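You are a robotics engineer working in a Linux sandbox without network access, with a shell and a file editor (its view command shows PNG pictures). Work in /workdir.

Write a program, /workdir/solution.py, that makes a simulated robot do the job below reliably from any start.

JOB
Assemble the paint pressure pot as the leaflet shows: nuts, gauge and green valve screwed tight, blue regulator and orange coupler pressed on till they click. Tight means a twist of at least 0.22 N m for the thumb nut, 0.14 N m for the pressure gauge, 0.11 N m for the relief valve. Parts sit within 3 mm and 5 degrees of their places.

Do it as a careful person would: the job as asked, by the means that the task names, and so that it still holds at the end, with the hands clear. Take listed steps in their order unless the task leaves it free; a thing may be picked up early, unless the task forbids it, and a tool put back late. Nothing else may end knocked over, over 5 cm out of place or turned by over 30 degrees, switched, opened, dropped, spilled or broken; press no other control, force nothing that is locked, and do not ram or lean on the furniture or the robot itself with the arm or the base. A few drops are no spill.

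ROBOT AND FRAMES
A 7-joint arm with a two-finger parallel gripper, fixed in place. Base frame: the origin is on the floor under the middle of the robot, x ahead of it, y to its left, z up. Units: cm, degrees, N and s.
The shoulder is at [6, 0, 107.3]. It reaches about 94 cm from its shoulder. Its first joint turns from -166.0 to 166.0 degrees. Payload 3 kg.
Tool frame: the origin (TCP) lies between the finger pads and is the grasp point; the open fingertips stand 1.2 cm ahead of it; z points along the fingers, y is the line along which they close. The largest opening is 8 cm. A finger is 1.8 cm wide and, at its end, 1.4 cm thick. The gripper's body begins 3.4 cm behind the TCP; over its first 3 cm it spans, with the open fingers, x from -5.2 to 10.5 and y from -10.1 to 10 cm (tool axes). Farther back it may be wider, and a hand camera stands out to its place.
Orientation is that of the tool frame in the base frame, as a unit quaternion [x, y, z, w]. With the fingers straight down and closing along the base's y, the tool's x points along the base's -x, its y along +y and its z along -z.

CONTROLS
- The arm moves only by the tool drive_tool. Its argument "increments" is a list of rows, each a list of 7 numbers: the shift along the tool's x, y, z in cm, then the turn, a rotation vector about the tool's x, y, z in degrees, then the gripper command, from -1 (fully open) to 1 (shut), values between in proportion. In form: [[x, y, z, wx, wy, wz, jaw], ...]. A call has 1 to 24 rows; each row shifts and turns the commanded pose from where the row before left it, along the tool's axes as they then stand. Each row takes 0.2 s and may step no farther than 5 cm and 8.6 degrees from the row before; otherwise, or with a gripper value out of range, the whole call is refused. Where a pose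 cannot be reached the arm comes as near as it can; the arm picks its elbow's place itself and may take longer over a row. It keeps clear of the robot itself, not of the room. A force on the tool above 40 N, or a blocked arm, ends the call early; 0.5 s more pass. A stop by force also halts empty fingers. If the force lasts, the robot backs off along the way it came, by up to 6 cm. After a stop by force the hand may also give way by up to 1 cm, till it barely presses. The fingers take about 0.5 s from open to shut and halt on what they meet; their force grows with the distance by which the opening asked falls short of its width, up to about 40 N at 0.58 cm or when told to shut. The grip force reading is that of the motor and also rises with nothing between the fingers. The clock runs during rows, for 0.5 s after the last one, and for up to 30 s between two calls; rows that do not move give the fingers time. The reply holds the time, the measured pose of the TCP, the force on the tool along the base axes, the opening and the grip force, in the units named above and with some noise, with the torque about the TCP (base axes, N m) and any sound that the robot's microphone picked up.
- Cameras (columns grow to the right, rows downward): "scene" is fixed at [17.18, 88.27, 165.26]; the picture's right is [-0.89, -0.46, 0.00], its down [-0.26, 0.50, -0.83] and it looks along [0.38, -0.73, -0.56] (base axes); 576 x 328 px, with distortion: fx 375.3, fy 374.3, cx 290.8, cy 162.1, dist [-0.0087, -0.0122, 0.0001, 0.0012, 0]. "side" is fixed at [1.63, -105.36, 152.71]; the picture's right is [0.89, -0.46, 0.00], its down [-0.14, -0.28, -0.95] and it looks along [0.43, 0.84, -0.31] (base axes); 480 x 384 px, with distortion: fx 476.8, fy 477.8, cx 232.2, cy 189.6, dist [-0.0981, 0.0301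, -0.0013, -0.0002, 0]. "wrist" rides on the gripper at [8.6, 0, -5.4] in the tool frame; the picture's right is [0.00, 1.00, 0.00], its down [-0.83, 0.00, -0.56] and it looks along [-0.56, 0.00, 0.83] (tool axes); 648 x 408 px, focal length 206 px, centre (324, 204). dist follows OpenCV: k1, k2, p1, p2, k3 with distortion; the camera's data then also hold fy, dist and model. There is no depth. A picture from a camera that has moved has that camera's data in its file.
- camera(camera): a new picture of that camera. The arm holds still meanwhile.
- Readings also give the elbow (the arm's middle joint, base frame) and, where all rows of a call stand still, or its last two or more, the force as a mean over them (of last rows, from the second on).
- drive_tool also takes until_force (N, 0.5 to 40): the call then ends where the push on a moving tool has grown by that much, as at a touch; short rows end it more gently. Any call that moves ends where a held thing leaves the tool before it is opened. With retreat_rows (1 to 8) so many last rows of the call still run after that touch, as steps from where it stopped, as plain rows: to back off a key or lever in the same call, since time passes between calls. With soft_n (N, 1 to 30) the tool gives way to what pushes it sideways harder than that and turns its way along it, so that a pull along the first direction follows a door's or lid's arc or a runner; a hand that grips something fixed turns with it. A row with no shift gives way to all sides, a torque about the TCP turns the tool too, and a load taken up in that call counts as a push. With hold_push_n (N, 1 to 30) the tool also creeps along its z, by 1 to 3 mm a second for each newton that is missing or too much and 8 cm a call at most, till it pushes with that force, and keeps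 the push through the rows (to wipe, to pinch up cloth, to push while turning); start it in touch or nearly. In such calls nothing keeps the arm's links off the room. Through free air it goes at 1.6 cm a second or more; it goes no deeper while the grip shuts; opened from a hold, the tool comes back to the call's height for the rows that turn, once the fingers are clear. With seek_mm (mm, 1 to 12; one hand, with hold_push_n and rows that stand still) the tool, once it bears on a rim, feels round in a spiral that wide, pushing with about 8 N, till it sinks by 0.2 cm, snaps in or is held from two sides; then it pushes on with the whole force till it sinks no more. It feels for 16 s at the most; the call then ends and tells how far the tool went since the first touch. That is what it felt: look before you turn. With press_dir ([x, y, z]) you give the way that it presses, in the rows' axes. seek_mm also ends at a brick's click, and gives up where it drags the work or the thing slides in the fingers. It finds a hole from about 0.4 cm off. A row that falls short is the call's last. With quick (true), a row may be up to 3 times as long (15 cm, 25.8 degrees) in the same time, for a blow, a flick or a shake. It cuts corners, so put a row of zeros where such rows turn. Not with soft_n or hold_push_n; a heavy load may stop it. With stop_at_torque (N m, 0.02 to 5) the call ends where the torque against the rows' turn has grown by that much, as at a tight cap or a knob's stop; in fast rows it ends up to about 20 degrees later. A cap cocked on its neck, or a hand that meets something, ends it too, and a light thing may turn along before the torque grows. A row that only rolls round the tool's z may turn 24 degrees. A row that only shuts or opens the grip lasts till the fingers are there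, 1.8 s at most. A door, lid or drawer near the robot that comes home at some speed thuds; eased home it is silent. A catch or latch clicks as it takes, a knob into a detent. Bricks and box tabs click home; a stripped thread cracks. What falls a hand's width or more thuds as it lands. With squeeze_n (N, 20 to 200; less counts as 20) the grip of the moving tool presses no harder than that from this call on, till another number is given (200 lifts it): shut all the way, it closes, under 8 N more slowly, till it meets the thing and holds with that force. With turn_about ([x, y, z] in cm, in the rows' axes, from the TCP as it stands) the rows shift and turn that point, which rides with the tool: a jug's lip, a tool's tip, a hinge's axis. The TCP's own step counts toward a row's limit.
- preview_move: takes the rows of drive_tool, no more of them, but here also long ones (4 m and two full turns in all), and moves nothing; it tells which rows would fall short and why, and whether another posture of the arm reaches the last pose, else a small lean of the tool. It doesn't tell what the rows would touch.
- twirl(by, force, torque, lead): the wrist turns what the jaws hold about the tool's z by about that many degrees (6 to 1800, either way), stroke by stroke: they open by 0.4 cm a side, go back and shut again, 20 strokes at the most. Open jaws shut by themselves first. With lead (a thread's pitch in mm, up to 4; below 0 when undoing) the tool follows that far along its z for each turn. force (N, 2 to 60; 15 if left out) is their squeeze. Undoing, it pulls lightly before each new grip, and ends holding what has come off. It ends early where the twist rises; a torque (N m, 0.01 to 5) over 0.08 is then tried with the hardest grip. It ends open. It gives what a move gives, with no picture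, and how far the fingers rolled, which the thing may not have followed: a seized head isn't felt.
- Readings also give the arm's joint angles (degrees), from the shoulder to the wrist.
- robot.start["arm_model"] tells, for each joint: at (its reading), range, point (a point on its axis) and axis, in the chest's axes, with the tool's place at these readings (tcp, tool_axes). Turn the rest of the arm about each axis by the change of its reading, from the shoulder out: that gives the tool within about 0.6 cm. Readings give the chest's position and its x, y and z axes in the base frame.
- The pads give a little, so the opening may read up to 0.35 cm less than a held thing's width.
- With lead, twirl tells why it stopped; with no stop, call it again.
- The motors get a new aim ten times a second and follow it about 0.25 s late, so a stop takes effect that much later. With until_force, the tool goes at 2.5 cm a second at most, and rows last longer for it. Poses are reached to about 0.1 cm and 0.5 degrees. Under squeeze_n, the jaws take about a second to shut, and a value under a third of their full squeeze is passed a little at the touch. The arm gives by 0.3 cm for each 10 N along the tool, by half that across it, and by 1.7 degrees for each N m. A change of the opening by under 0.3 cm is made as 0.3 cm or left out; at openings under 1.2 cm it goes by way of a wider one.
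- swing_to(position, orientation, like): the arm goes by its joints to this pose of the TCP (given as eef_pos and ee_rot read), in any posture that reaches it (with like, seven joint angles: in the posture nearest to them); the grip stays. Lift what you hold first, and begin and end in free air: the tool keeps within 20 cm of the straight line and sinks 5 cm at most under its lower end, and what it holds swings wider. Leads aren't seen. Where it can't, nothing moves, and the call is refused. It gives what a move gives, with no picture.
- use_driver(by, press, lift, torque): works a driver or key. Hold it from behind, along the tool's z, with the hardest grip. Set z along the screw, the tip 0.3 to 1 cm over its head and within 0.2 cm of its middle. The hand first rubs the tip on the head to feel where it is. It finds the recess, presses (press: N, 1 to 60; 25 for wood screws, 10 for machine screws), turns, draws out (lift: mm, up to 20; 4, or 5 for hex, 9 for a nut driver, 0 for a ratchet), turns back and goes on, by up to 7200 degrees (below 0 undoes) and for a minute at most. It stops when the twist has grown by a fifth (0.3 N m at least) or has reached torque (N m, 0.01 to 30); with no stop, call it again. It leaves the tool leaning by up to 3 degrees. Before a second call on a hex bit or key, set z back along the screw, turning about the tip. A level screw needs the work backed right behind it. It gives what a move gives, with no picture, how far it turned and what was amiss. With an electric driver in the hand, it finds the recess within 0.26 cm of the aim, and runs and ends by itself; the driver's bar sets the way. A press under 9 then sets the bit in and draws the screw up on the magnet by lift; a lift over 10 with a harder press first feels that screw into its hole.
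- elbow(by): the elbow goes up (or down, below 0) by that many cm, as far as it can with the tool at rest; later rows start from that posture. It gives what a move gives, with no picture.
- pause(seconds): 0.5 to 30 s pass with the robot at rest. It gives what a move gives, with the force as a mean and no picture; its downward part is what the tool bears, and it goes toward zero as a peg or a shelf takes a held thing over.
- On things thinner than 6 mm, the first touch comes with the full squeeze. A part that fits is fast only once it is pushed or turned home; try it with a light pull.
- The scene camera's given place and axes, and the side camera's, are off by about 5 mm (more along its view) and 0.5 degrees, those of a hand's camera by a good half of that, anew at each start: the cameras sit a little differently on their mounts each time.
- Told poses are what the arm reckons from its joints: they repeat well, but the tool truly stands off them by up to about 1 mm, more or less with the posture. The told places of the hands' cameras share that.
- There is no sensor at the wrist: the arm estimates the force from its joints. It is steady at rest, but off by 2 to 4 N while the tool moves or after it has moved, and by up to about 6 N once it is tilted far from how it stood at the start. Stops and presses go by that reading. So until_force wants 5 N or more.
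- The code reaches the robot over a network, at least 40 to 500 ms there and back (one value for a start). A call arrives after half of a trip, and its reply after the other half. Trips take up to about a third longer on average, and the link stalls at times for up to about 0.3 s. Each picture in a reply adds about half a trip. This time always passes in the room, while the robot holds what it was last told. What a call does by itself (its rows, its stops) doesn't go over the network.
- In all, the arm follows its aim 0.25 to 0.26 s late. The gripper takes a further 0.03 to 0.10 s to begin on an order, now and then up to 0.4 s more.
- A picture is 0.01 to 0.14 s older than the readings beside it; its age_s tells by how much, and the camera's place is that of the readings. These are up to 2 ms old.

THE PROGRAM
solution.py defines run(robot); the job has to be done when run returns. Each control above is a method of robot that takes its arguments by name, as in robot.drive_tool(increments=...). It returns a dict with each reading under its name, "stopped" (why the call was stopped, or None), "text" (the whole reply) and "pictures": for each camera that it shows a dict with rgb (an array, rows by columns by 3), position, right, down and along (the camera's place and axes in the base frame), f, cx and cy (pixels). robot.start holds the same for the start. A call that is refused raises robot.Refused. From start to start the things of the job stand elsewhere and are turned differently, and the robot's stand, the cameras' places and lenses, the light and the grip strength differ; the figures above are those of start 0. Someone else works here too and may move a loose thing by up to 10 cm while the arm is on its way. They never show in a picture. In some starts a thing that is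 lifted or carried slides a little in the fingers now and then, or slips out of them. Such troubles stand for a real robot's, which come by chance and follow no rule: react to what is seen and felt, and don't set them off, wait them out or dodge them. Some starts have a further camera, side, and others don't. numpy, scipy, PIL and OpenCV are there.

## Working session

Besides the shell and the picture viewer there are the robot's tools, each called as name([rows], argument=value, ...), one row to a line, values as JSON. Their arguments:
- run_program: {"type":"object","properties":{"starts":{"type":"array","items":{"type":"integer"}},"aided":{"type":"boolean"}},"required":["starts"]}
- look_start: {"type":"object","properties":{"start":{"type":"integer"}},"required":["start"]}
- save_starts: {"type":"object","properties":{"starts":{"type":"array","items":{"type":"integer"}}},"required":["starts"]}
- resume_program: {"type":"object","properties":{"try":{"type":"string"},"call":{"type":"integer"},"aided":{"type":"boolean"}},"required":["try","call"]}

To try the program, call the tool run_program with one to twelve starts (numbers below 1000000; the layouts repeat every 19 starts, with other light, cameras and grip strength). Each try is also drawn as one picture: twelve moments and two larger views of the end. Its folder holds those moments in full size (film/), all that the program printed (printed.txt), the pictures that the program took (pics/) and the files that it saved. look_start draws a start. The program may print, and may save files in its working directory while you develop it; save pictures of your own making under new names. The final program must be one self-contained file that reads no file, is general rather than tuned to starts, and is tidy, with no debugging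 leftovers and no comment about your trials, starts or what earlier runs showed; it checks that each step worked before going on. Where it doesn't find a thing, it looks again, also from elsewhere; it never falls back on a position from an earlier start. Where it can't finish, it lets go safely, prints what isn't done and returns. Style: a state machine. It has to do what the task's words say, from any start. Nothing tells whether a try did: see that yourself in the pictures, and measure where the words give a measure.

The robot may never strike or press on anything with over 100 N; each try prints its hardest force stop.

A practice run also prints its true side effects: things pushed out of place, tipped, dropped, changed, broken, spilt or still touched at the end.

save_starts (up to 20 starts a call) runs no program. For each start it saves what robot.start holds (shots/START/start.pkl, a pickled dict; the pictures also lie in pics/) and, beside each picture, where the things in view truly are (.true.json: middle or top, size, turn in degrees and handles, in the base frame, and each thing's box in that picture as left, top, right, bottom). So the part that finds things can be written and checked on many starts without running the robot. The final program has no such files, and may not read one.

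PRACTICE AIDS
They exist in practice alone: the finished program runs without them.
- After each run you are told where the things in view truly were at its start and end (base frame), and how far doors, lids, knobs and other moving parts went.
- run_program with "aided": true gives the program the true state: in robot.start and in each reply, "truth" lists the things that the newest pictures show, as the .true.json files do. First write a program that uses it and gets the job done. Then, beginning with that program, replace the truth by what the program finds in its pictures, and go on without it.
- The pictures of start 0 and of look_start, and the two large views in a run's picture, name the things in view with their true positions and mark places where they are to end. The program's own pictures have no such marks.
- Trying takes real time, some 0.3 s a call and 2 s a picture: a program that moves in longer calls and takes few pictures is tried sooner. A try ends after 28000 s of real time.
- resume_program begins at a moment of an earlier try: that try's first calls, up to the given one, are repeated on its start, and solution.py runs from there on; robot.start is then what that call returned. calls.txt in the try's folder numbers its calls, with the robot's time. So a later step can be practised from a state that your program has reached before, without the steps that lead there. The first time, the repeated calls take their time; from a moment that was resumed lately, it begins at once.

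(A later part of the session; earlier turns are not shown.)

```bash
cd /workdir; cat src/30_vision.py
```

```text
# ---------------------------------------------------------------- the hand's own shape

def lattice(xs, ys, zs):
    return [(x, y, z) for x in xs for y in ys for z in zs]


def finger_points(gap, side):
    """Points on one finger in the tool frame, from its tip to the gripper's body."""
    points = []
    for z, inner, outer, half in ((1.2, 0, 1.4, 0.9), (0.3, 0, 1.4, 0.9), (-0.7, 0, 1.5, 0.9),
                                  (-2.0, 0.4, 1.9, 1.1), (-3.4, 0.8, 2.3, 1.3)):
        points += lattice(np.linspace(-half, half, 4), side * (gap / 2 + np.linspace(inner, outer, 3)), [z])
    return np.array(points)


HAND_BODY = np.array(
    lattice((-2, 0, 2), np.linspace(-10.1, 10.1, 13), (-3.4, -6.5)) + lattice((-2, 2), (-10.1, 10.1), (-9,))
    + lattice((-5.2, -3.5), (-1.5, 0, 1.5), (-4.5, -8)) + lattice((4, 6), (-1.5, 1.5), (-7,))
    + lattice((7.5, 9.3, 11.1), (-1.8, 0, 1.8), (-4.4, -8))
    + [polar(5.5, angle, z) for angle in range(0, 360, 30) for z in (-11, -16, -22)])


# ---------------------------------------------------------------- pictures

def ramp(value, low, high):
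    return np.clip((value - low) / (high - low), 0, 1)


def likeness(rgb, colour):
    """How much each pixel looks like one of the named colours, from 0 to 1."""
    hue, sat, value = cv2.split(cv2.cvtColor(np.maximum(rgb, 1), cv2.COLOR_RGB2HSV))

    def near(centre, inner, outer):
        return ramp(np.abs(wrapped(hue - centre)), outer, inner)

    if colour == RED:
        return ramp(sat, 0.38, 0.52) * near(5, 9, 14)
    if colour == ORANGE:
        return ramp(sat, 0.45, 0.6) * near(23, 6, 10)
    if colour == BRASS:
        return ramp(sat + 0.02 * np.clip(hue - 32, 0, 18), 0.45, 0.62) * near(42, 14, 20)
    if colour == GREEN:
        return ramp(sat, 0.18, 0.35) * near(125, 30, 55)
    if colour == BLUE:
        return ramp(sat, 0.25, 0.42) * near(221, 15, 30)
    if colour == BLACK:
        return ramp(value, 95, 55) * ramp(sat * value, 28, 14)
    if colour == STEEL:
        return ramp(sat, 0.33, 0.15) * ramp(value, 55, 90)
    if colour == WHITE:
        return 0.5 * ramp(sat, 0.33, 0.15) * ramp(value, 40, 70) + 0.5 * ramp(rgb[..., 2], 90, 200)
    if colour == SHADE:
        return -1.6 * np.log(rgb[..., 2].clip(5) / 255)
    return np.zeros_like(value)


class Camera:
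    """What is learnt about the wrist camera: its seat on the hand and its colour cast."""

    def __init__(self):
        self.pairs = []                 # poses of tool and camera that were told together
        self.offset = np.zeros(3)       # by which the camera's told places differ from the arm's, in the base frame
        self.mount = np.eye(4)          # told pose in the tool frame
        self.correction = np.eye(4)     # true pose, from the told one
        self.gains = np.ones(3, np.float32)

    def learn(self, tool, told):
        self.pairs.append((tool, told))
        slopes = np.vstack([np.hstack([np.eye(3), tool[:3, :3]]) for tool, _ in self.pairs])
        gaps = np.concatenate([told[:3, 3] - tool[:3, 3] for tool, told in self.pairs])
        solution = np.linalg.solve(slopes.T @ slopes + np.diag([0.05, 0.05, 1, 0, 0, 0]), slopes.T @ gaps)
        turns = Rotation.from_matrix([tool[:3, :3].T @ told[:3, :3] for tool, told in self.pairs])
        self.offset, self.mount = solution[:3], pose(solution[3:], turns.mean().as_matrix())


Edges = namedtuple('Edges', 'points normals pixels weights solids')


class Sight:
    """One picture of the wrist camera."""

    def __init__(self, camera, picture, tool, gap):
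        axes = np.array([picture['right'], picture['down'], picture['along']], float).T
        self.told = pose(picture['position'], Rotation.from_matrix(axes).as_matrix())
        camera.learn(tool, self.told)
        self.camera, self.gap = camera, gap
        self.tool = shifted(self.told, -camera.offset) @ inverse(camera.mount)
        self.focal = picture['f']
        self.middle = np.array([picture['cx'], picture['cy']]) - 0.5
        self.rgb = cv2.GaussianBlur(np.asarray(picture['rgb'], np.float32) * camera.gains, (0, 0), 0.7)
        self.size = np.array(self.rgb.shape[1::-1])
        self.fingers = np.zeros(self.rgb.shape[:2], np.uint8)
        for side in (-1, 1):
            corners = self.project(carried(self.tool, finger_points(gap, side)))
            cv2.fillConvexPoly(self.fingers, cv2.convexHull(corners.round().astype(np.int32)), 1)
        self.fingers = cv2.dilate(self.fingers, np.ones((9, 9), np.uint8))
        self.last_row = self.project(carried(self.tool, [(2, 0, -3.4)]))[0, 1] - 12

    @property
    def frame(self):
        return shifted(self.told, -self.camera.offset) @ self.camera.correction

    def project(self, points):
        local = carried(inverse(self.frame), points)
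        return local[..., :2] / np.maximum(local[..., 2:], 1e-3) * self.focal + self.middle

    def rays(self, pixels):
        local = np.column_stack([(pixels - self.middle) / self.focal, np.ones(len(pixels))])
        return local / np.linalg.norm(local, axis=1)[:, None] @ self.frame[:3, :3].T

    def sample(self, pixels):
        pixels = pixels.astype(np.float32)
        return cv2.remap(self.rgb, pixels[..., 0], pixels[..., 1], cv2.INTER_CUBIC, borderMode=cv2.BORDER_REPLICATE)

    def shows(self, points):
        """Which points are inside the picture and not behind the hand."""
        pixels = self.project(points)
        inside = ((pixels > 3) & (pixels < self.size - 4)).all(-1) & (pixels[..., 1] < self.last_row)
        index = np.clip(pixels, 0, self.size - 1).astype(int)
        local = carried(inverse(self.tool), points)
        in_front = (np.abs(local[..., 1]) < self.gap / 2 + 0.15) | (local[..., 0] > 1.4)
        return inside & (in_front | (self.fingers[index[..., 1], index[..., 0]] == 0))

    def sees(self, points, bodies):
        """Which points are in plain view."""
        depth = self.scan(bodies, self.project(points))[0]
        return self.shows(points) & (depth > self.range(points) - 0.5)

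    def range(self, points):
        return np.linalg.norm(points - self.frame[:3, 3], axis=-1)

    def plan(self, centre, half, step):
        """The picture laid on a level plane round a point: colours, what is seen, and the grid's points."""
        ticks = np.arange(-half, half + step / 2, step)
        grid = np.stack(np.broadcast_arrays(centre[0] + ticks[:, None], centre[1] + ticks, centre[2]), -1)
        return self.sample(self.project(grid)), self.shows(grid), grid

    def scan(self, bodies, pixels):
        """Depth and colour of the nearest of the modelled bodies at each pixel."""
        eye, rays = self.frame[:3, 3], self.rays(pixels)
        depth, colour = np.full(len(rays), np.inf), np.full(len(rays), UNKNOWN)
        for shape, frame in bodies:
            offset = carried(frame, shape.middle) - eye
            near = np.flatnonzero(offset @ offset - (rays @ offset) ** 2 < shape.size ** 2)
            if len(near):
                far, index = shape.cast(carried(inverse(frame), eye), rays[near] @ frame[:3, :3])
                colour[near] = np.where(far < depth[near], shape.colour[index], colour[near])
                depth[near] = np.minimum(far, depth[near])
        return depth, colour

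    def outline(self, shape, frame, others):
        """Where the shape should show a change of colour: points, image normals and the colours on both sides."""
        eye = self.frame[:3, 3]
        local, tangents, solids = shape.contour(carried(inverse(frame), eye), 3 * self.range(frame[:3, 3]) / self.focal)
        keep = self.shows(carried(frame, local))
        local, tangents, solids = local[keep], tangents[keep], solids[keep]
        points, own = carried(frame, local), shape.colour[solids]
        pixels = self.project(points)
        normals = (self.project(carried(frame, local + 0.01 * tangents)) - pixels) @ [[0, -1], [1, 0]]
        normals /= np.linalg.norm(normals, axis=1)[:, None] + 1e-12
        bodies = [(shape, frame), *others]
        (depth_a, side_a), (depth_b, side_b) = (self.scan(bodies, pixels + way * 0.4 * normals) for way in (-1, 1))
        lead = self.range(points)
        own_depth = np.where(side_a == own, depth_a, depth_b)
        keep = (((side_a == own) != (side_b == own)) & (np.minimum(depth_a, depth_b) > lead - 0.7)
                & (own_depth < lead + 0.7))
        normals[side_b == own] *= -1
        return points[keep], normals[keep], own[keep], np.where(side_a == own, side_b, side_a)[keep], solids[keep]

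    def edges(self, shape, frame, others, span):
        """Search up to span pixels to both sides of the outline for the change of colour it calls for."""
        points, normals, own, other, solids = self.outline(shape, frame, others)
        pixels, weights = self.project(points), np.zeros(len(points))
        offsets = np.arange(-span - 2, span + 2.1, 0.5)
        for inner, outer in set(zip(own, other)):
            rows = np.flatnonzero((own == inner) & (other == outer))
            profile = self.sample(pixels[rows, None] + offsets[:, None] * normals[rows, None])
            match = -likeness(profile, SHADE) if outer == SHADE else likeness(profile, inner)
            slope = np.linalg.norm(profile[:, 4:-2] - profile[:, 2:-4], axis=2)
            step = np.clip(match[:, :-6] - match[:, 6:], 0, 1) if inner != MIRROR else 0.25 + 0 * slope
            merit = step * slope * (1 - 0.5 * (offsets[3:-3] / (span + 1)) ** 2)
            line, peak = np.arange(len(rows)), merit[:, 1:-1].argmax(1) + 1
            before, top, after = (slope[line, peak + k] for k in (-1, 0, 1))
            nudge = np.clip(0.25 * (after - before) / np.maximum(2 * top - before - after, 1e-3), -0.5, 0.5)
            pixels[rows] += (offsets[peak + 3] + nudge)[:, None] * normals[rows]
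            weights[rows] = ramp(step[line, peak], 0.12, 0.4) * (top > 3)
        return Edges(points, normals, pixels, weights, solids)


Fit = namedtuple('Fit', 'frame support count')


def fit(sights, shape, frame, leeway, others=(), spans=(8, 4, 2), about=None, camera_leeway=(0,) * 6):
    """Move a shape till its outline lies on the edges in the sights.

    leeway tells how far it may be off: along and round the axes of the pose `about`. The support
    is the share of the visible outline that has an edge on it, count the length of that outline.
    """
    about = pose(carried(frame, shape.middle)) if about is None else about
    camera, leeway = sights[0].camera, np.array([*leeway, *camera_leeway], float)
    start, start_correction, change = frame, camera.correction, np.zeros(12)
    support = count = 0
    for span in spans:
        found = [(sight, sight.edges(shape, frame, others, span)) for sight in sights]
        found = [(sight, edges, carried(inverse(frame), edges.points)) for sight, edges in found]
        weights = np.concatenate([edges.weights for _, edges, _ in found])
        telling = np.concatenate([shape.colour[edges.solids] != MIRROR for _, edges, _ in found])
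        count = int(telling.sum())
        if weights[telling].sum() < 5:
            return Fit(frame, 0.0, count)
        for _ in range(4):
            errors, slopes = (np.concatenate(part) for part in zip(*(
                edge_errors(sight, edges, carried(frame, local), about) for sight, edges, local in found)))
            trust = weights / (1 + (errors / (0.3 * span)) ** 2) ** 2 * min(1, 25 * len(sights) / count) / 0.3 ** 2
            slopes = slopes * leeway
            change -= np.linalg.solve(slopes.T @ (trust[:, None] * slopes) + np.eye(12), slopes.T @ (trust * errors) + change)
            moves = change * leeway
            frame = about @ pose(moves[:3], rotation(moves[3:6])) @ inverse(about) @ start
            camera.correction = start_correction @ pose(moves[6:9], rotation(moves[9:]))
        slack = max(1.3, 0.1 * sights[0].focal / sights[0].range(carried(frame, shape.middle)))
        support = float(np.mean(((weights > 0.2) & (np.abs(errors) < slack))[telling]))
    return Fit(frame, support, count)


def edge_errors(sight, edges, points, about):
    """Distances in pixels from the outline to its edges, and how moves of body and camera change them."""
    eye = sight.frame
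    local = carried(inverse(eye), points)
    errors = ((sight.project(points) - edges.pixels) * edges.normals).sum(1)
    pull = np.column_stack([edges.normals, -(edges.normals * local[:, :2]).sum(1) / local[:, 2]])
    pull *= sight.focal / local[:, 2:]
    along = pull @ eye[:3, :3].T @ about[:3, :3]
    lever = carried(inverse(about), points)
    return errors, np.hstack([along, np.radians(np.cross(lever, along)), -pull, -np.radians(np.cross(local, pull))])


def best_of(fits):
    return max(fits, key=lambda found: found.support, default=Fit(None, 0.0, 0))


def peaks(score, grid, least, spacing, count):
    places = []
    while len(places) < count and score.max() > least:
        places.append(grid[np.unravel_index(score.argmax(), score.shape)])
        score[np.linalg.norm(grid - places[-1], axis=2) < spacing] = 0
    return places


def spots(sight, centre, half, colour, radii, count):
    """The places on a level plane round the centre where a ring of this colour stands out most."""
    inner, outer = radii
    step = max(outer / 9, 0.2)
    colours, seen, grid = sight.plan(centre, half, step)
    seen = seen.astype(np.float32)
    match = likeness(colours, colour).astype(np.float32) * seen
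    reach = int(1.5 * outer / step)
    radius = np.hypot(*np.mgrid[-reach:reach + 1, -reach:reach + 1]) * step

    def mean(low, high):
        kernel = ((radius >= low) & (radius <= high)).astype(np.float32)
        total, share = (cv2.filter2D(image, -1, kernel / kernel.sum(), borderType=cv2.BORDER_CONSTANT)
                        for image in (match, seen))
        return total / np.maximum(share, 0.6)

    score = mean(inner, outer) - mean(1.12 * outer, 1.5 * outer) - (0.5 * mean(0, 0.8 * inner) if inner else 0)
    return peaks(score, grid, 0.2, 1.5 * outer, count)


def towards_red(sights, centre):
    """The pose at the centre whose x axis points away from the red mark on the circle of studs."""
    angles = np.arange(0, 360, 2)
    points = centre + [[polar(STUD_CIRCLE + shift, angle) for angle in angles] for shift in (-0.3, 0, 0.3, 0.6)]
    redness = sum((likeness(sight.sample(sight.project(points)), RED) * sight.shows(points)).sum(0) for sight in sights)
    redness = sum(np.roll(redness, shift) * (4 - abs(shift)) for shift in range(-3, 4))
    return pose(centre, spin(angles[redness.argmax()] - PIN))


def rings(sight, centre, half, radii, count):
    """The places on a level plane round the centre where circular edges of these radii stand out most."""
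    step = 0.35
    colours, seen, grid = sight.plan(centre, half, step)
    across, down = (cv2.Sobel(cv2.GaussianBlur(colours, (0, 0), 1.0), -1, *order) / 8 for order in ((1, 0), (0, 1)))
    grain = ((across + 1j * down) ** 2).sum(2)      # the edge's direction, doubled so that its sign drops out
    grain *= seen / (np.abs(grain) + 12)
    reach = int(max(radii) / step) + 3
    rows, columns = np.mgrid[-reach:reach + 1, -reach:reach + 1] * step
    band = sum(np.abs(np.hypot(rows, columns) - radius) < 0.5 for radius in radii)
    kernel = band * np.exp(2j * np.arctan2(rows, columns)) / band.sum()
    score = sum(cv2.filter2D(part(grain).astype(np.float32), -1, part(kernel), borderType=cv2.BORDER_CONSTANT)
                for part in (np.real, np.imag))
    return peaks(score, grid, 0.12, 4.0, count)


def search_pot(sight, shape, heights, others=()):
    """The best fit of the open or closed pot's top, at any of the heights."""
    fits, centre = [], sight.frame[:3, 3] + polar(15, bearing(sight.frame[:3, 2]))
    radii = [radius for radius in (shape.radius[0], shape.bore[0]) if radius]
    for height in heights:
        for place in rings(sight, (*centre[:2], height), 45, radii, 3):
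            found = fit([sight], shape, pose(place), (2, 2, 2, 0, 0, 0), others, spans=(10, 5))
            if found.support > 0.3:
                frame = shifted(towards_red([sight], found.frame[:3, 3] + 0.8 * UP), -0.8 * UP)
                fits.append(fit([sight], shape, frame, (1, 1, 1, 0, 0, 8), others, spans=(6, 3, 2)))
    return best_of(found for found in fits if found.count > 50)
```

```bash
cd /workdir; cat src/40_world.py src/50_arm.py
```

```text
# ---------------------------------------------------------------- what is where

LEAST_SUPPORT = 0.55    # share of an outline that has to be found in a picture


@dataclass(eq=False)
class Part:
    """A part that lies about."""
    kind: Kind
    frame: np.ndarray
    refusals: int = 0       # times that no grip on it was found


class World:
    """The pot, the parts on it and the loose ones, as last seen."""

    def __init__(self, pot):
        self.pot = pot
        self.board = shifted(pot, -POT_HEIGHT * UP)
        self.furniture = [(box, self.board @ frame) for box, frame in FURNITURE]
        self.done, self.loose = [], []

    @property
    def floor(self):
        return self.board[2, 3]

    def seat(self, step):
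        return self.pot @ pose(step.place)

    def landmark(self):
        """The shape by which the pot is followed, and its place on the pot."""
        return (CLOSED_LID, pose(LID_SEAT * UP)) if any(step.kind.keyed for step in self.done) else (POT, pose())

    def assembly(self):
        return [(POT, self.pot)] + [(step.kind.shape, self.seat(step)) for step in self.done]

    def bodies(self, without=None):
        return self.assembly() + [(part.kind.shape, part.frame) for part in self.loose if part is not without]

    def clearance(self, points, bodies):
        """How far each point is from the furniture and the bodies, counted up to 5 cm."""
        room = np.full(len(points), 5.0)
        for box, frame in self.furniture:
            room = np.minimum(room, box.distance(carried(inverse(frame), points)))
        for shape, frame in bodies:
            local = carried(inverse(frame), points)
            near = np.flatnonzero(np.linalg.norm(local - shape.middle, axis=1) < shape.size + room)
            if len(near):
                room[near] = np.minimum(room[near], shape.distance(local[near]))
        return room

    def on_board(self, point, margin=0.0):
        local = carried(inverse(self.board), point)[:2]
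        return bool((local > np.add(BOARD_AREA[0], margin)).all() and (local < np.subtract(BOARD_AREA[1], margin)).all())

    def note_stands(self):
        """Parts that have not been touched yet tell where their stands are."""
        for part in self.loose:
            if abs(part.frame[2, 3] - self.floor - part.kind.stand.height) < 0.3:
                self.furniture += [(box, pose(part.frame[:3, 3], self.board[:3, :3])) for box in part.kind.stand.boxes]

    def follow_pot(self, sight, held=()):
        """Refit the pot, if enough of it is in view. False if it is no longer there."""
        shape, place = self.landmark()
        others = [body for body in self.bodies() if body[0] not in (POT, LID) or apart(body[1], self.pot) > 1]
        found = fit([sight], shape, self.pot @ place, (0.5, 0.5, 0.03, 0, 0, 1.5), others + list(held), spans=(10, 5, 3, 2))
        if found.count < 60:
            return True
        if found.support >= LEAST_SUPPORT:
            self.pot = found.frame @ inverse(place)
        return found.support >= LEAST_SUPPORT

    def in_view(self, sight, kind, frame, others):
        """Whether a part at this pose would show well enough to be fitted."""
        rim = carried(frame, [polar(kind.shape.radius[0], angle, kind.shape.high[0]) for angle in range(0, 360, 20)])
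        distance = sight.range(rim.mean(0))
        return (distance < min(48, 34 * kind.shape.radius[0]) and sight.frame[2, 3] - rim[0, 2] > 0.4 * distance
                and sight.sees(rim, others).mean() > 0.55)

    def measure(self, sight, kind, frame, others):
        """Fit a part that stands at about this pose. Only a close view tells its stand from the bare board."""
        distance = sight.range(frame[:3, 3])
        span = int(np.clip(0.9 * sight.focal / distance, 4, 12))
        lean, turn = 2 * kind.large, min(kind.period / 6, 12)
        found = best_of(fit([sight], kind.shape, start, (1, 1, 0.6, lean, lean, turn), others, (span, span // 2, 2))
                        for start in kind.turnings(frame))
        over = found.frame[2, 3] - self.floor
        believed = over if distance < 15 * kind.shape.radius[0] else frame[2, 3] - self.floor
        level = min((0.0, kind.stand.height), key=lambda height: abs(believed - height))
        if found.support < 0.3 or abs(over - level) > 1.4:
            return found
        top = kind.shape.high[0] * UP
        ray = carried(found.frame, top) - sight.frame[:3, 3]
        foot = sight.frame[:3, 3] + ray * (self.floor + level + top[2] - sight.frame[2, 3]) / ray[2] - top
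        resting = pose(foot, levelled(found.frame)[:3, :3])
        resting = fit([sight], kind.shape, resting, (0.5, 0.5, 0, 0, 0, turn), others, (3, 2))
        return resting if resting.support > found.support - 0.15 else found

    def update(self, sight):
        """Follow the loose parts that are in view; forget those that are gone, and look for them nearby."""
        gone = []
        for part in list(self.loose):
            others = self.bodies(part)
            if self.in_view(sight, part.kind, part.frame, others):
                part.frame, support, _ = self.measure(sight, part.kind, part.frame, others)
                if support < LEAST_SUPPORT:
                    self.loose.remove(part)
                    gone.append(part.kind)
        for kind in gone:
            self.search(sight, kind, [self.floor])

    def search(self, sight, kind, levels):
        """Add the parts of this kind that stand at any of these heights."""
        shape = kind.shape
        centre = sight.frame[:3, 3] + polar(8, bearing(sight.frame[:3, 2]))
        radii = (shape.bore[0] if shape is GASKET else 0, shape.radius[0])
        for level in levels:
            for place in spots(sight, (*centre[:2], level + shape.high[0]), 30, shape.colour[0], radii, 8):
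                frame = towards_red([sight], place) if kind.keyed else pose(place, self.board[:3, :3])
                frame, others = shifted(frame, -shape.high[0] * UP), self.bodies()
                if (self.on_board(place) == (level >= self.floor) and self.in_view(sight, kind, frame, others)
                        and self.has_room(kind, frame, -1.0)):
                    frame, support, _ = self.measure(sight, kind, frame, others)
                    if (support >= LEAST_SUPPORT + 0.1 and self.has_room(kind, frame, -0.45)
                            and self.is_borne(kind, frame)):
                        self.loose.append(Part(kind, frame))

    def missing(self):
        """The kinds of which fewer parts are known than are still needed."""
        return Counter(step.kind for step in STEPS[len(self.done):]) - Counter(part.kind for part in self.loose)

    def has_room(self, kind, frame, least):
        points = carried(frame, np.vstack([kind.shape.skin(), [kind.shape.high[0] * UP]]))
        taken = any(part.kind is kind and apart(part.frame, frame) < kind.shape.radius[0] for part in self.loose)
        return not taken and np.percentile(self.clearance(points, self.bodies()), 20) > least

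    def is_borne(self, kind, frame):
        """Whether there is something under the part for it to rest on."""
        return self.clearance(carried(frame, kind.shape.skin()), self.bodies()).min() < kind.stand.height + 0.6


# ---------------------------------------------------------------- the arm

class Trouble(Exception):
    """A step did not go as it should."""


class Arm:
    """Turns poses into rows for the robot, and keeps its latest readings."""

    STEP, TURN, ROLL = 4.0, 8.2, 24.0   # the most in one row: shift, turn, and a roll alone
    TOUCH, LIGHT_TOUCH, SNAG = 7, 5, 13 # forces that stop a move; the last allows for a part's weight

    def __init__(self, robot):
        self.robot, self.jaw, self.sounds = robot, -1.0, []
        self.read(robot.start)
        model = robot.start['arm_model']
        shoulder, elbow, wrist = (np.array(model['point'][index]) for index in (1, 3, 5))
        along = np.array(model['tool_axes'][2])
        self.shoulder = shoulder + robot.start['chest position']
        self.wrist_back = (model['tcp'] - wrist) @ along
        self.wrist_aside = np.linalg.norm(np.cross(model['tcp'] - wrist, along))
        self.span = np.linalg.norm(elbow - shoulder) + np.linalg.norm(wrist - elbow) - 1.3
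        self.roll_range = model['range'][6]

    def read(self, reply):
        self.tool = pose(reply['eef_pos'], Rotation.from_quat(reply['ee_rot']).as_matrix())
        self.gap, self.force = reply['finger_gap'], np.array(reply['contact_force'])
        self.roll, self.stopped = reply['joint angles'][6], reply['stopped']
        self.sounds += [line for line in reply['text'].splitlines() if line.startswith('heard')]

    def azimuth(self, point):
        return bearing(point - self.shoulder)

    def heading(self, tool):
        """The tool's lean as a rotation vector, and its yaw, counted so that it does not jump within the wrist's range."""
        axis = np.cross(-UP, tool[:3, 2])
        lean = axis * math.degrees(math.atan2(np.linalg.norm(axis), -tool[2, 2])) / (np.linalg.norm(axis) + 1e-12)
        middle = self.azimuth(tool[:3, 3]) - np.mean(self.roll_range)
        return lean, middle + wrapped(bearing(rotation(-lean) @ -tool[:3, 0]) - middle)

    def roll_at(self, tool):
        """About where the last joint stands at this pose."""
        return self.azimuth(tool[:3, 3]) - self.heading(tool)[1]

    def overreach(self, tool):
        """By how much the pose lies beyond the arm's reach."""
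        along = tool[:3, 2]
        wrist = tool[:3, 3] - self.wrist_back * along - self.shoulder
        return math.hypot(wrist @ along, np.linalg.norm(np.cross(wrist, along)) - self.wrist_aside) - self.span

    def reaches(self, tool):
        return self.overreach(tool) <= 0 and self.roll_range[0] + 24 <= self.roll_at(tool) <= self.roll_range[1] - 24

    def drawn_in(self, tool):
        """The pose, brought toward the shoulder at the same height till it is within reach."""
        inward = polar(-0.5, self.azimuth(tool[:3, 3]))
        for _ in range(80):
            if self.overreach(tool) > 0:
                tool = shifted(tool, inward)
        return tool

    def between(self, start, goal, step):
        """Poses from the start to the goal, one for each row."""
        (lean, yaw), (goal_lean, goal_yaw) = self.heading(start), self.heading(goal)
        shift = goal[:3, 3] - start[:3, 3]
        count = max(1, math.ceil(np.linalg.norm(shift) / step),
                    math.ceil((np.linalg.norm(goal_lean - lean) + abs(goal_yaw - yaw)) / self.TURN))
        return [pose(start[:3, 3] + share * shift,
                     rotation(lean + share * (goal_lean - lean)) @ spin(yaw + share * (goal_yaw - yaw)) @ DOWN)
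                for share in np.arange(1, count + 1) / count]

    def drive(self, rows, **options):
        for first in range(0, len(rows), 24):
            chunk = [[*map(float, row), self.jaw] for row in rows[first:first + 24]]
            self.read(self.robot.drive_tool(increments=chunk, **options))
            if self.stopped:
                break

    def follow(self, poses, step=STEP, **options):
        """Go through the poses, starting from the measured one."""
        path = [self.tool]
        for goal in poses:
            path += self.between(path[-1], goal, step)
        moves = [inverse(before) @ after for before, after in zip(path, path[1:])]
        self.drive([(*move[:3, 3], *rotation_vector(move[:3, :3])) for move in moves], **options)

    def move(self, *poses, step=STEP, **options):
        """Go through free air; anything that stops the tool is trouble."""
        self.follow(poses, step, **options)
        if self.stopped or np.linalg.norm(self.tool[:3, 3] - poses[-1][:3, 3]) > 1.5:
            raise Trouble(self.stopped or 'the arm fell short')

    def feel(self, *poses, step=0.5, force=TOUCH):
        """Go slowly; True if something was touched on the way."""
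        self.follow(poses, step, until_force=force)
        return bool(self.stopped)

    def rise(self, height):
        if self.feel(self.drawn_in(shifted(self.tool, height * UP)), force=self.SNAG):
            raise Trouble(self.stopped)

    def turn(self, angle, **options):
        """Roll round the tool's own axis; above zero it turns a screw in."""
        count = max(1, math.ceil(abs(angle) / self.ROLL))
        self.drive([(0, 0, 0, 0, 0, angle / count)] * count, **options)

    def open(self, gap):
        self.jaw = float(1 - gap / 4)
        self.drive([(0,) * 6], squeeze_n=200)

    def shut(self, squeeze):
        self.jaw = 1.0
        self.drive([(0,) * 6], squeeze_n=squeeze)

    def seek(self):
        """Feel round for the hole under what is held."""
        self.drive([(0,) * 6] * 4, hold_push_n=4, seek_mm=3, press_dir=[float(part) for part in -self.tool[2, :3]])

    def twirl(self, angle, thread):
        self.read(self.robot.twirl(by=angle, force=15, torque=thread.torque, lead=10 * thread.pitch))
        self.jaw = float(1 - self.gap / 4)
```

```bash
cd /workdir; cat src/60_plan.py
```

```text
# ---------------------------------------------------------------- planning

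HOVER = 1.5         # height over the first touch at which a part waits for a last look
STAND_OFF = 4.0     # height over its grip from which a part is approached


class Planner:
    """Chooses grips, ways and viewpoints that the arm reaches and that keep clear of everything known."""

    def __init__(self, arm, world):
        self.arm, self.world = arm, world

    def crowding(self, tool, gap, bodies):
        """How near the hand comes to things; infinite if it touches them."""
        fingers = np.vstack([finger_points(gap, side) for side in (-1, 1)])
        room = self.world.clearance(carried(tool, np.vstack([fingers, HAND_BODY])), bodies)
        at_fingers, at_body = room[:len(fingers)], room[len(fingers):].min()
        if at_fingers.min() < 0.07 or at_body < 0.8:
            return np.inf
        return np.exp(-at_fingers / 0.6).sum() / 6 + 10 * math.exp(-at_body / 1.2)

    def grips(self, part):
        """Costs and tool poses of the possible grips on a part, the best first."""
        kind, bodies, options = part.kind, self.world.bodies(), []
        lift = lift_of(kind) * UP
        for turn in np.arange(0, 360, 36 if kind.period == 72 else 15) + 18 * (kind.period == 72):
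            for side in (-1, 1) if kind.wall else (0,):
                for lean in sorted(range(-44, 45, 4), key=abs):
                    tool = part.frame @ downward(spin(turn) @ (0, side * kind.wall, kind.grip), turn, lean)
                    if self.arm.reaches(shifted(tool, lift)):
                        cost, rise = min((self.crowding(shifted(tool, rise * UP), kind.opening, bodies) + 20 * rise, rise)
                                         for rise in (0, 0.2, 0.42))
                        cost += max(self.crowding(shifted(tool, over * UP), kind.opening, bodies) for over in (3, 6))
                        options.append((cost + 0.25 * abs(lean) + 0.15 * max(lean, 0), shifted(tool, rise * UP)))
                        break
        return sorted((option for option in options if option[0] < np.inf), key=lambda option: option[0])

    def placing(self, step, held, avoid=()):
        """Cost of the best way to seat what is held, and the part's pose there."""
        kind, seat, bodies = step.kind, self.world.seat(step), self.world.assembly()
        best = np.inf, None
        for turn in (0,) if kind.keyed else range(-180, 180, 15):
            goal = seat @ pose(axes=spin(turn))
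            tool = goal @ inverse(held)
            if not self.arm.reaches(shifted(tool, (kind.entry + HOVER + 0.5) * UP)):
                continue
            cost = min(self.crowding(shifted(tool, rise * UP), kind.opening, bodies) + 12 * rise for rise in (0, 0.45, 0.7))
            if kind.thread:
                lean = np.linalg.norm(self.arm.heading(tool)[0])
                cost += np.inf if lean > 10 else 0.05 * abs(self.arm.roll_at(tool) + 120)
            else:
                cost += 0.02 * abs(turn)
            best = min(best, (cost + self.shunning(tool, avoid), goal), key=lambda option: option[0])
        return best

    def shunning(self, tool, avoid):
        """A cost for holding the hand the way that has failed before."""
        return 6 * sum(np.linalg.norm(rotation_vector(other[:3, :3].T @ tool[:3, :3])) < 25 for other in avoid)

    def grasp(self, part, step, avoid):
        """The best grip with which the part can be seated, or else one to move it by; None if there is none."""
        now = self.arm.heading(self.arm.tool)[1]
        options = sorted(((cost + 0.015 * abs(self.arm.heading(tool)[1] - now) + self.shunning(tool, avoid), tool)
                          for cost, tool in self.grips(part)), key=lambda option: option[0])
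        rated = []
        for cost, tool in options:
            cost += self.placing(step, inverse(tool) @ part.frame)[0]
            rated.append((cost, tool))
            if sum(cost < np.inf for cost, _ in rated) == 6:
                break
        return min(rated, key=lambda option: option[0], default=(np.inf, None))[1]

    def lowest(self, step, tool):
        """The least height over the seat at which the fingers are still clear."""
        heights = step.kind.rest + np.arange(0, 1.01, 0.05)
        return next((height for height in heights
                     if self.crowding(shifted(tool, (height - 0.03) * UP), step.kind.opening, self.world.assembly()) < np.inf),
                    heights[-1])

    def route(self, goal, load):
        """Poses that lead up, across and down to the goal. load holds points of what is carried, in the tool frame."""
        arm, world, start = self.arm, self.world, self.arm.tool
        fingers = [finger_points(arm.gap, side)[::3] for side in (-1, 1)]
        points, bodies = np.vstack([*fingers, HAND_BODY, load]), world.bodies()

        def room(tool):
            return world.clearance(carried(tool, points), bodies).min()

        def clear(poses, margin):
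            return all(room(tool) >= margin for tool in poses)

        direct = arm.between(start, goal, 2.0)
        margins = [min(room(tool) - 0.25, 0.6) for tool in (start, goal)]
        if apart(start, goal) < 3 and clear(direct, min(margins)) and all(map(arm.reaches, direct[:-1])):
            return [goal]
        hang = max(tool[2, 3] - carried(tool, points)[:, 2].min() for tool in (start, goal))
        for height in max(start[2, 3], goal[2, 3], world.floor + hang + 6.5) + np.arange(0, 24, 1.5):
            corners = [arm.drawn_in(shifted(tool, (height - tool[2, 3]) * UP)) for tool in (start, goal)]
            across = [arm.drawn_in(tool) for tool in [corners[0], *arm.between(*corners, 0.9 * arm.STEP)]]
            if (clear(across, 1.5) and clear(arm.between(start, corners[0], 2.0), margins[0])
                    and clear(arm.between(corners[1], goal, 2.0), margins[1])):
                return [corners[0], *across, corners[1], goal]
        raise Trouble('no clear way')

    def viewpoint(self, target, turn=0, load=()):
        """A tool pose from which the camera has a good view of the target."""
        yaw, bodies = self.arm.azimuth(target) + turn, self.world.bodies()
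        points = np.vstack([HAND_BODY, finger_points(0, 1), np.reshape(load, (-1, 3))])
        for distance in (24, 28, 33):
            for lean in (-12, 0, 12, 24, 36):
                tool = downward((0, 0, 0), yaw, lean)
                tool[:3, 3] = target - carried(tool, (8.6 - 0.42 * distance, 0, 0.9 * distance - 5.4))
                if self.arm.reaches(tool) and self.world.clearance(carried(tool, points), bodies).min() > 2.5:
                    return tool
        return None

    def free_spot(self, kind, held):
        """A pose on the board, well within reach, at which what is held can be put down."""
        world, options = self.world, []
        here = self.arm.tool @ held
        for local in lattice(np.arange(BOARD_AREA[0][0], BOARD_AREA[1][0], 2), np.arange(BOARD_AREA[0][1], BOARD_AREA[1][1], 2), [0]):
            frame = pose(carried(world.board, local), levelled(here)[:3, :3])
            tool = frame @ inverse(held)
            upright = downward(tool[:3, 3] + lift_of(kind) * UP, self.arm.azimuth(tool[:3, 3]))
            if world.on_board(frame[:3, 3], kind.shape.extent + 1.5) and self.arm.reaches(shifted(tool, STAND_OFF * UP)):
                options.append((apart(frame, here) + 5 * max(self.arm.overreach(upright) + 2, 0), frame))
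        skin = kind.shape.skin()
        skin[:, 2] = np.maximum(skin[:, 2], 2.0)
        for _, frame in sorted(options, key=lambda option: option[0]):
            if (world.clearance(carried(frame, skin), world.bodies()).min() > 1.9
                    and self.crowding(shifted(frame @ inverse(held), 0.45 * UP), kind.opening, world.bodies()) < np.inf):
                return frame
        return None


def lift_of(kind):
    """How far a part has to go straight up to be free of its stand."""
    return max([STAND_OFF] + [box.middle[2] + box.half[2] + 1.2 for box in kind.stand.boxes])
```

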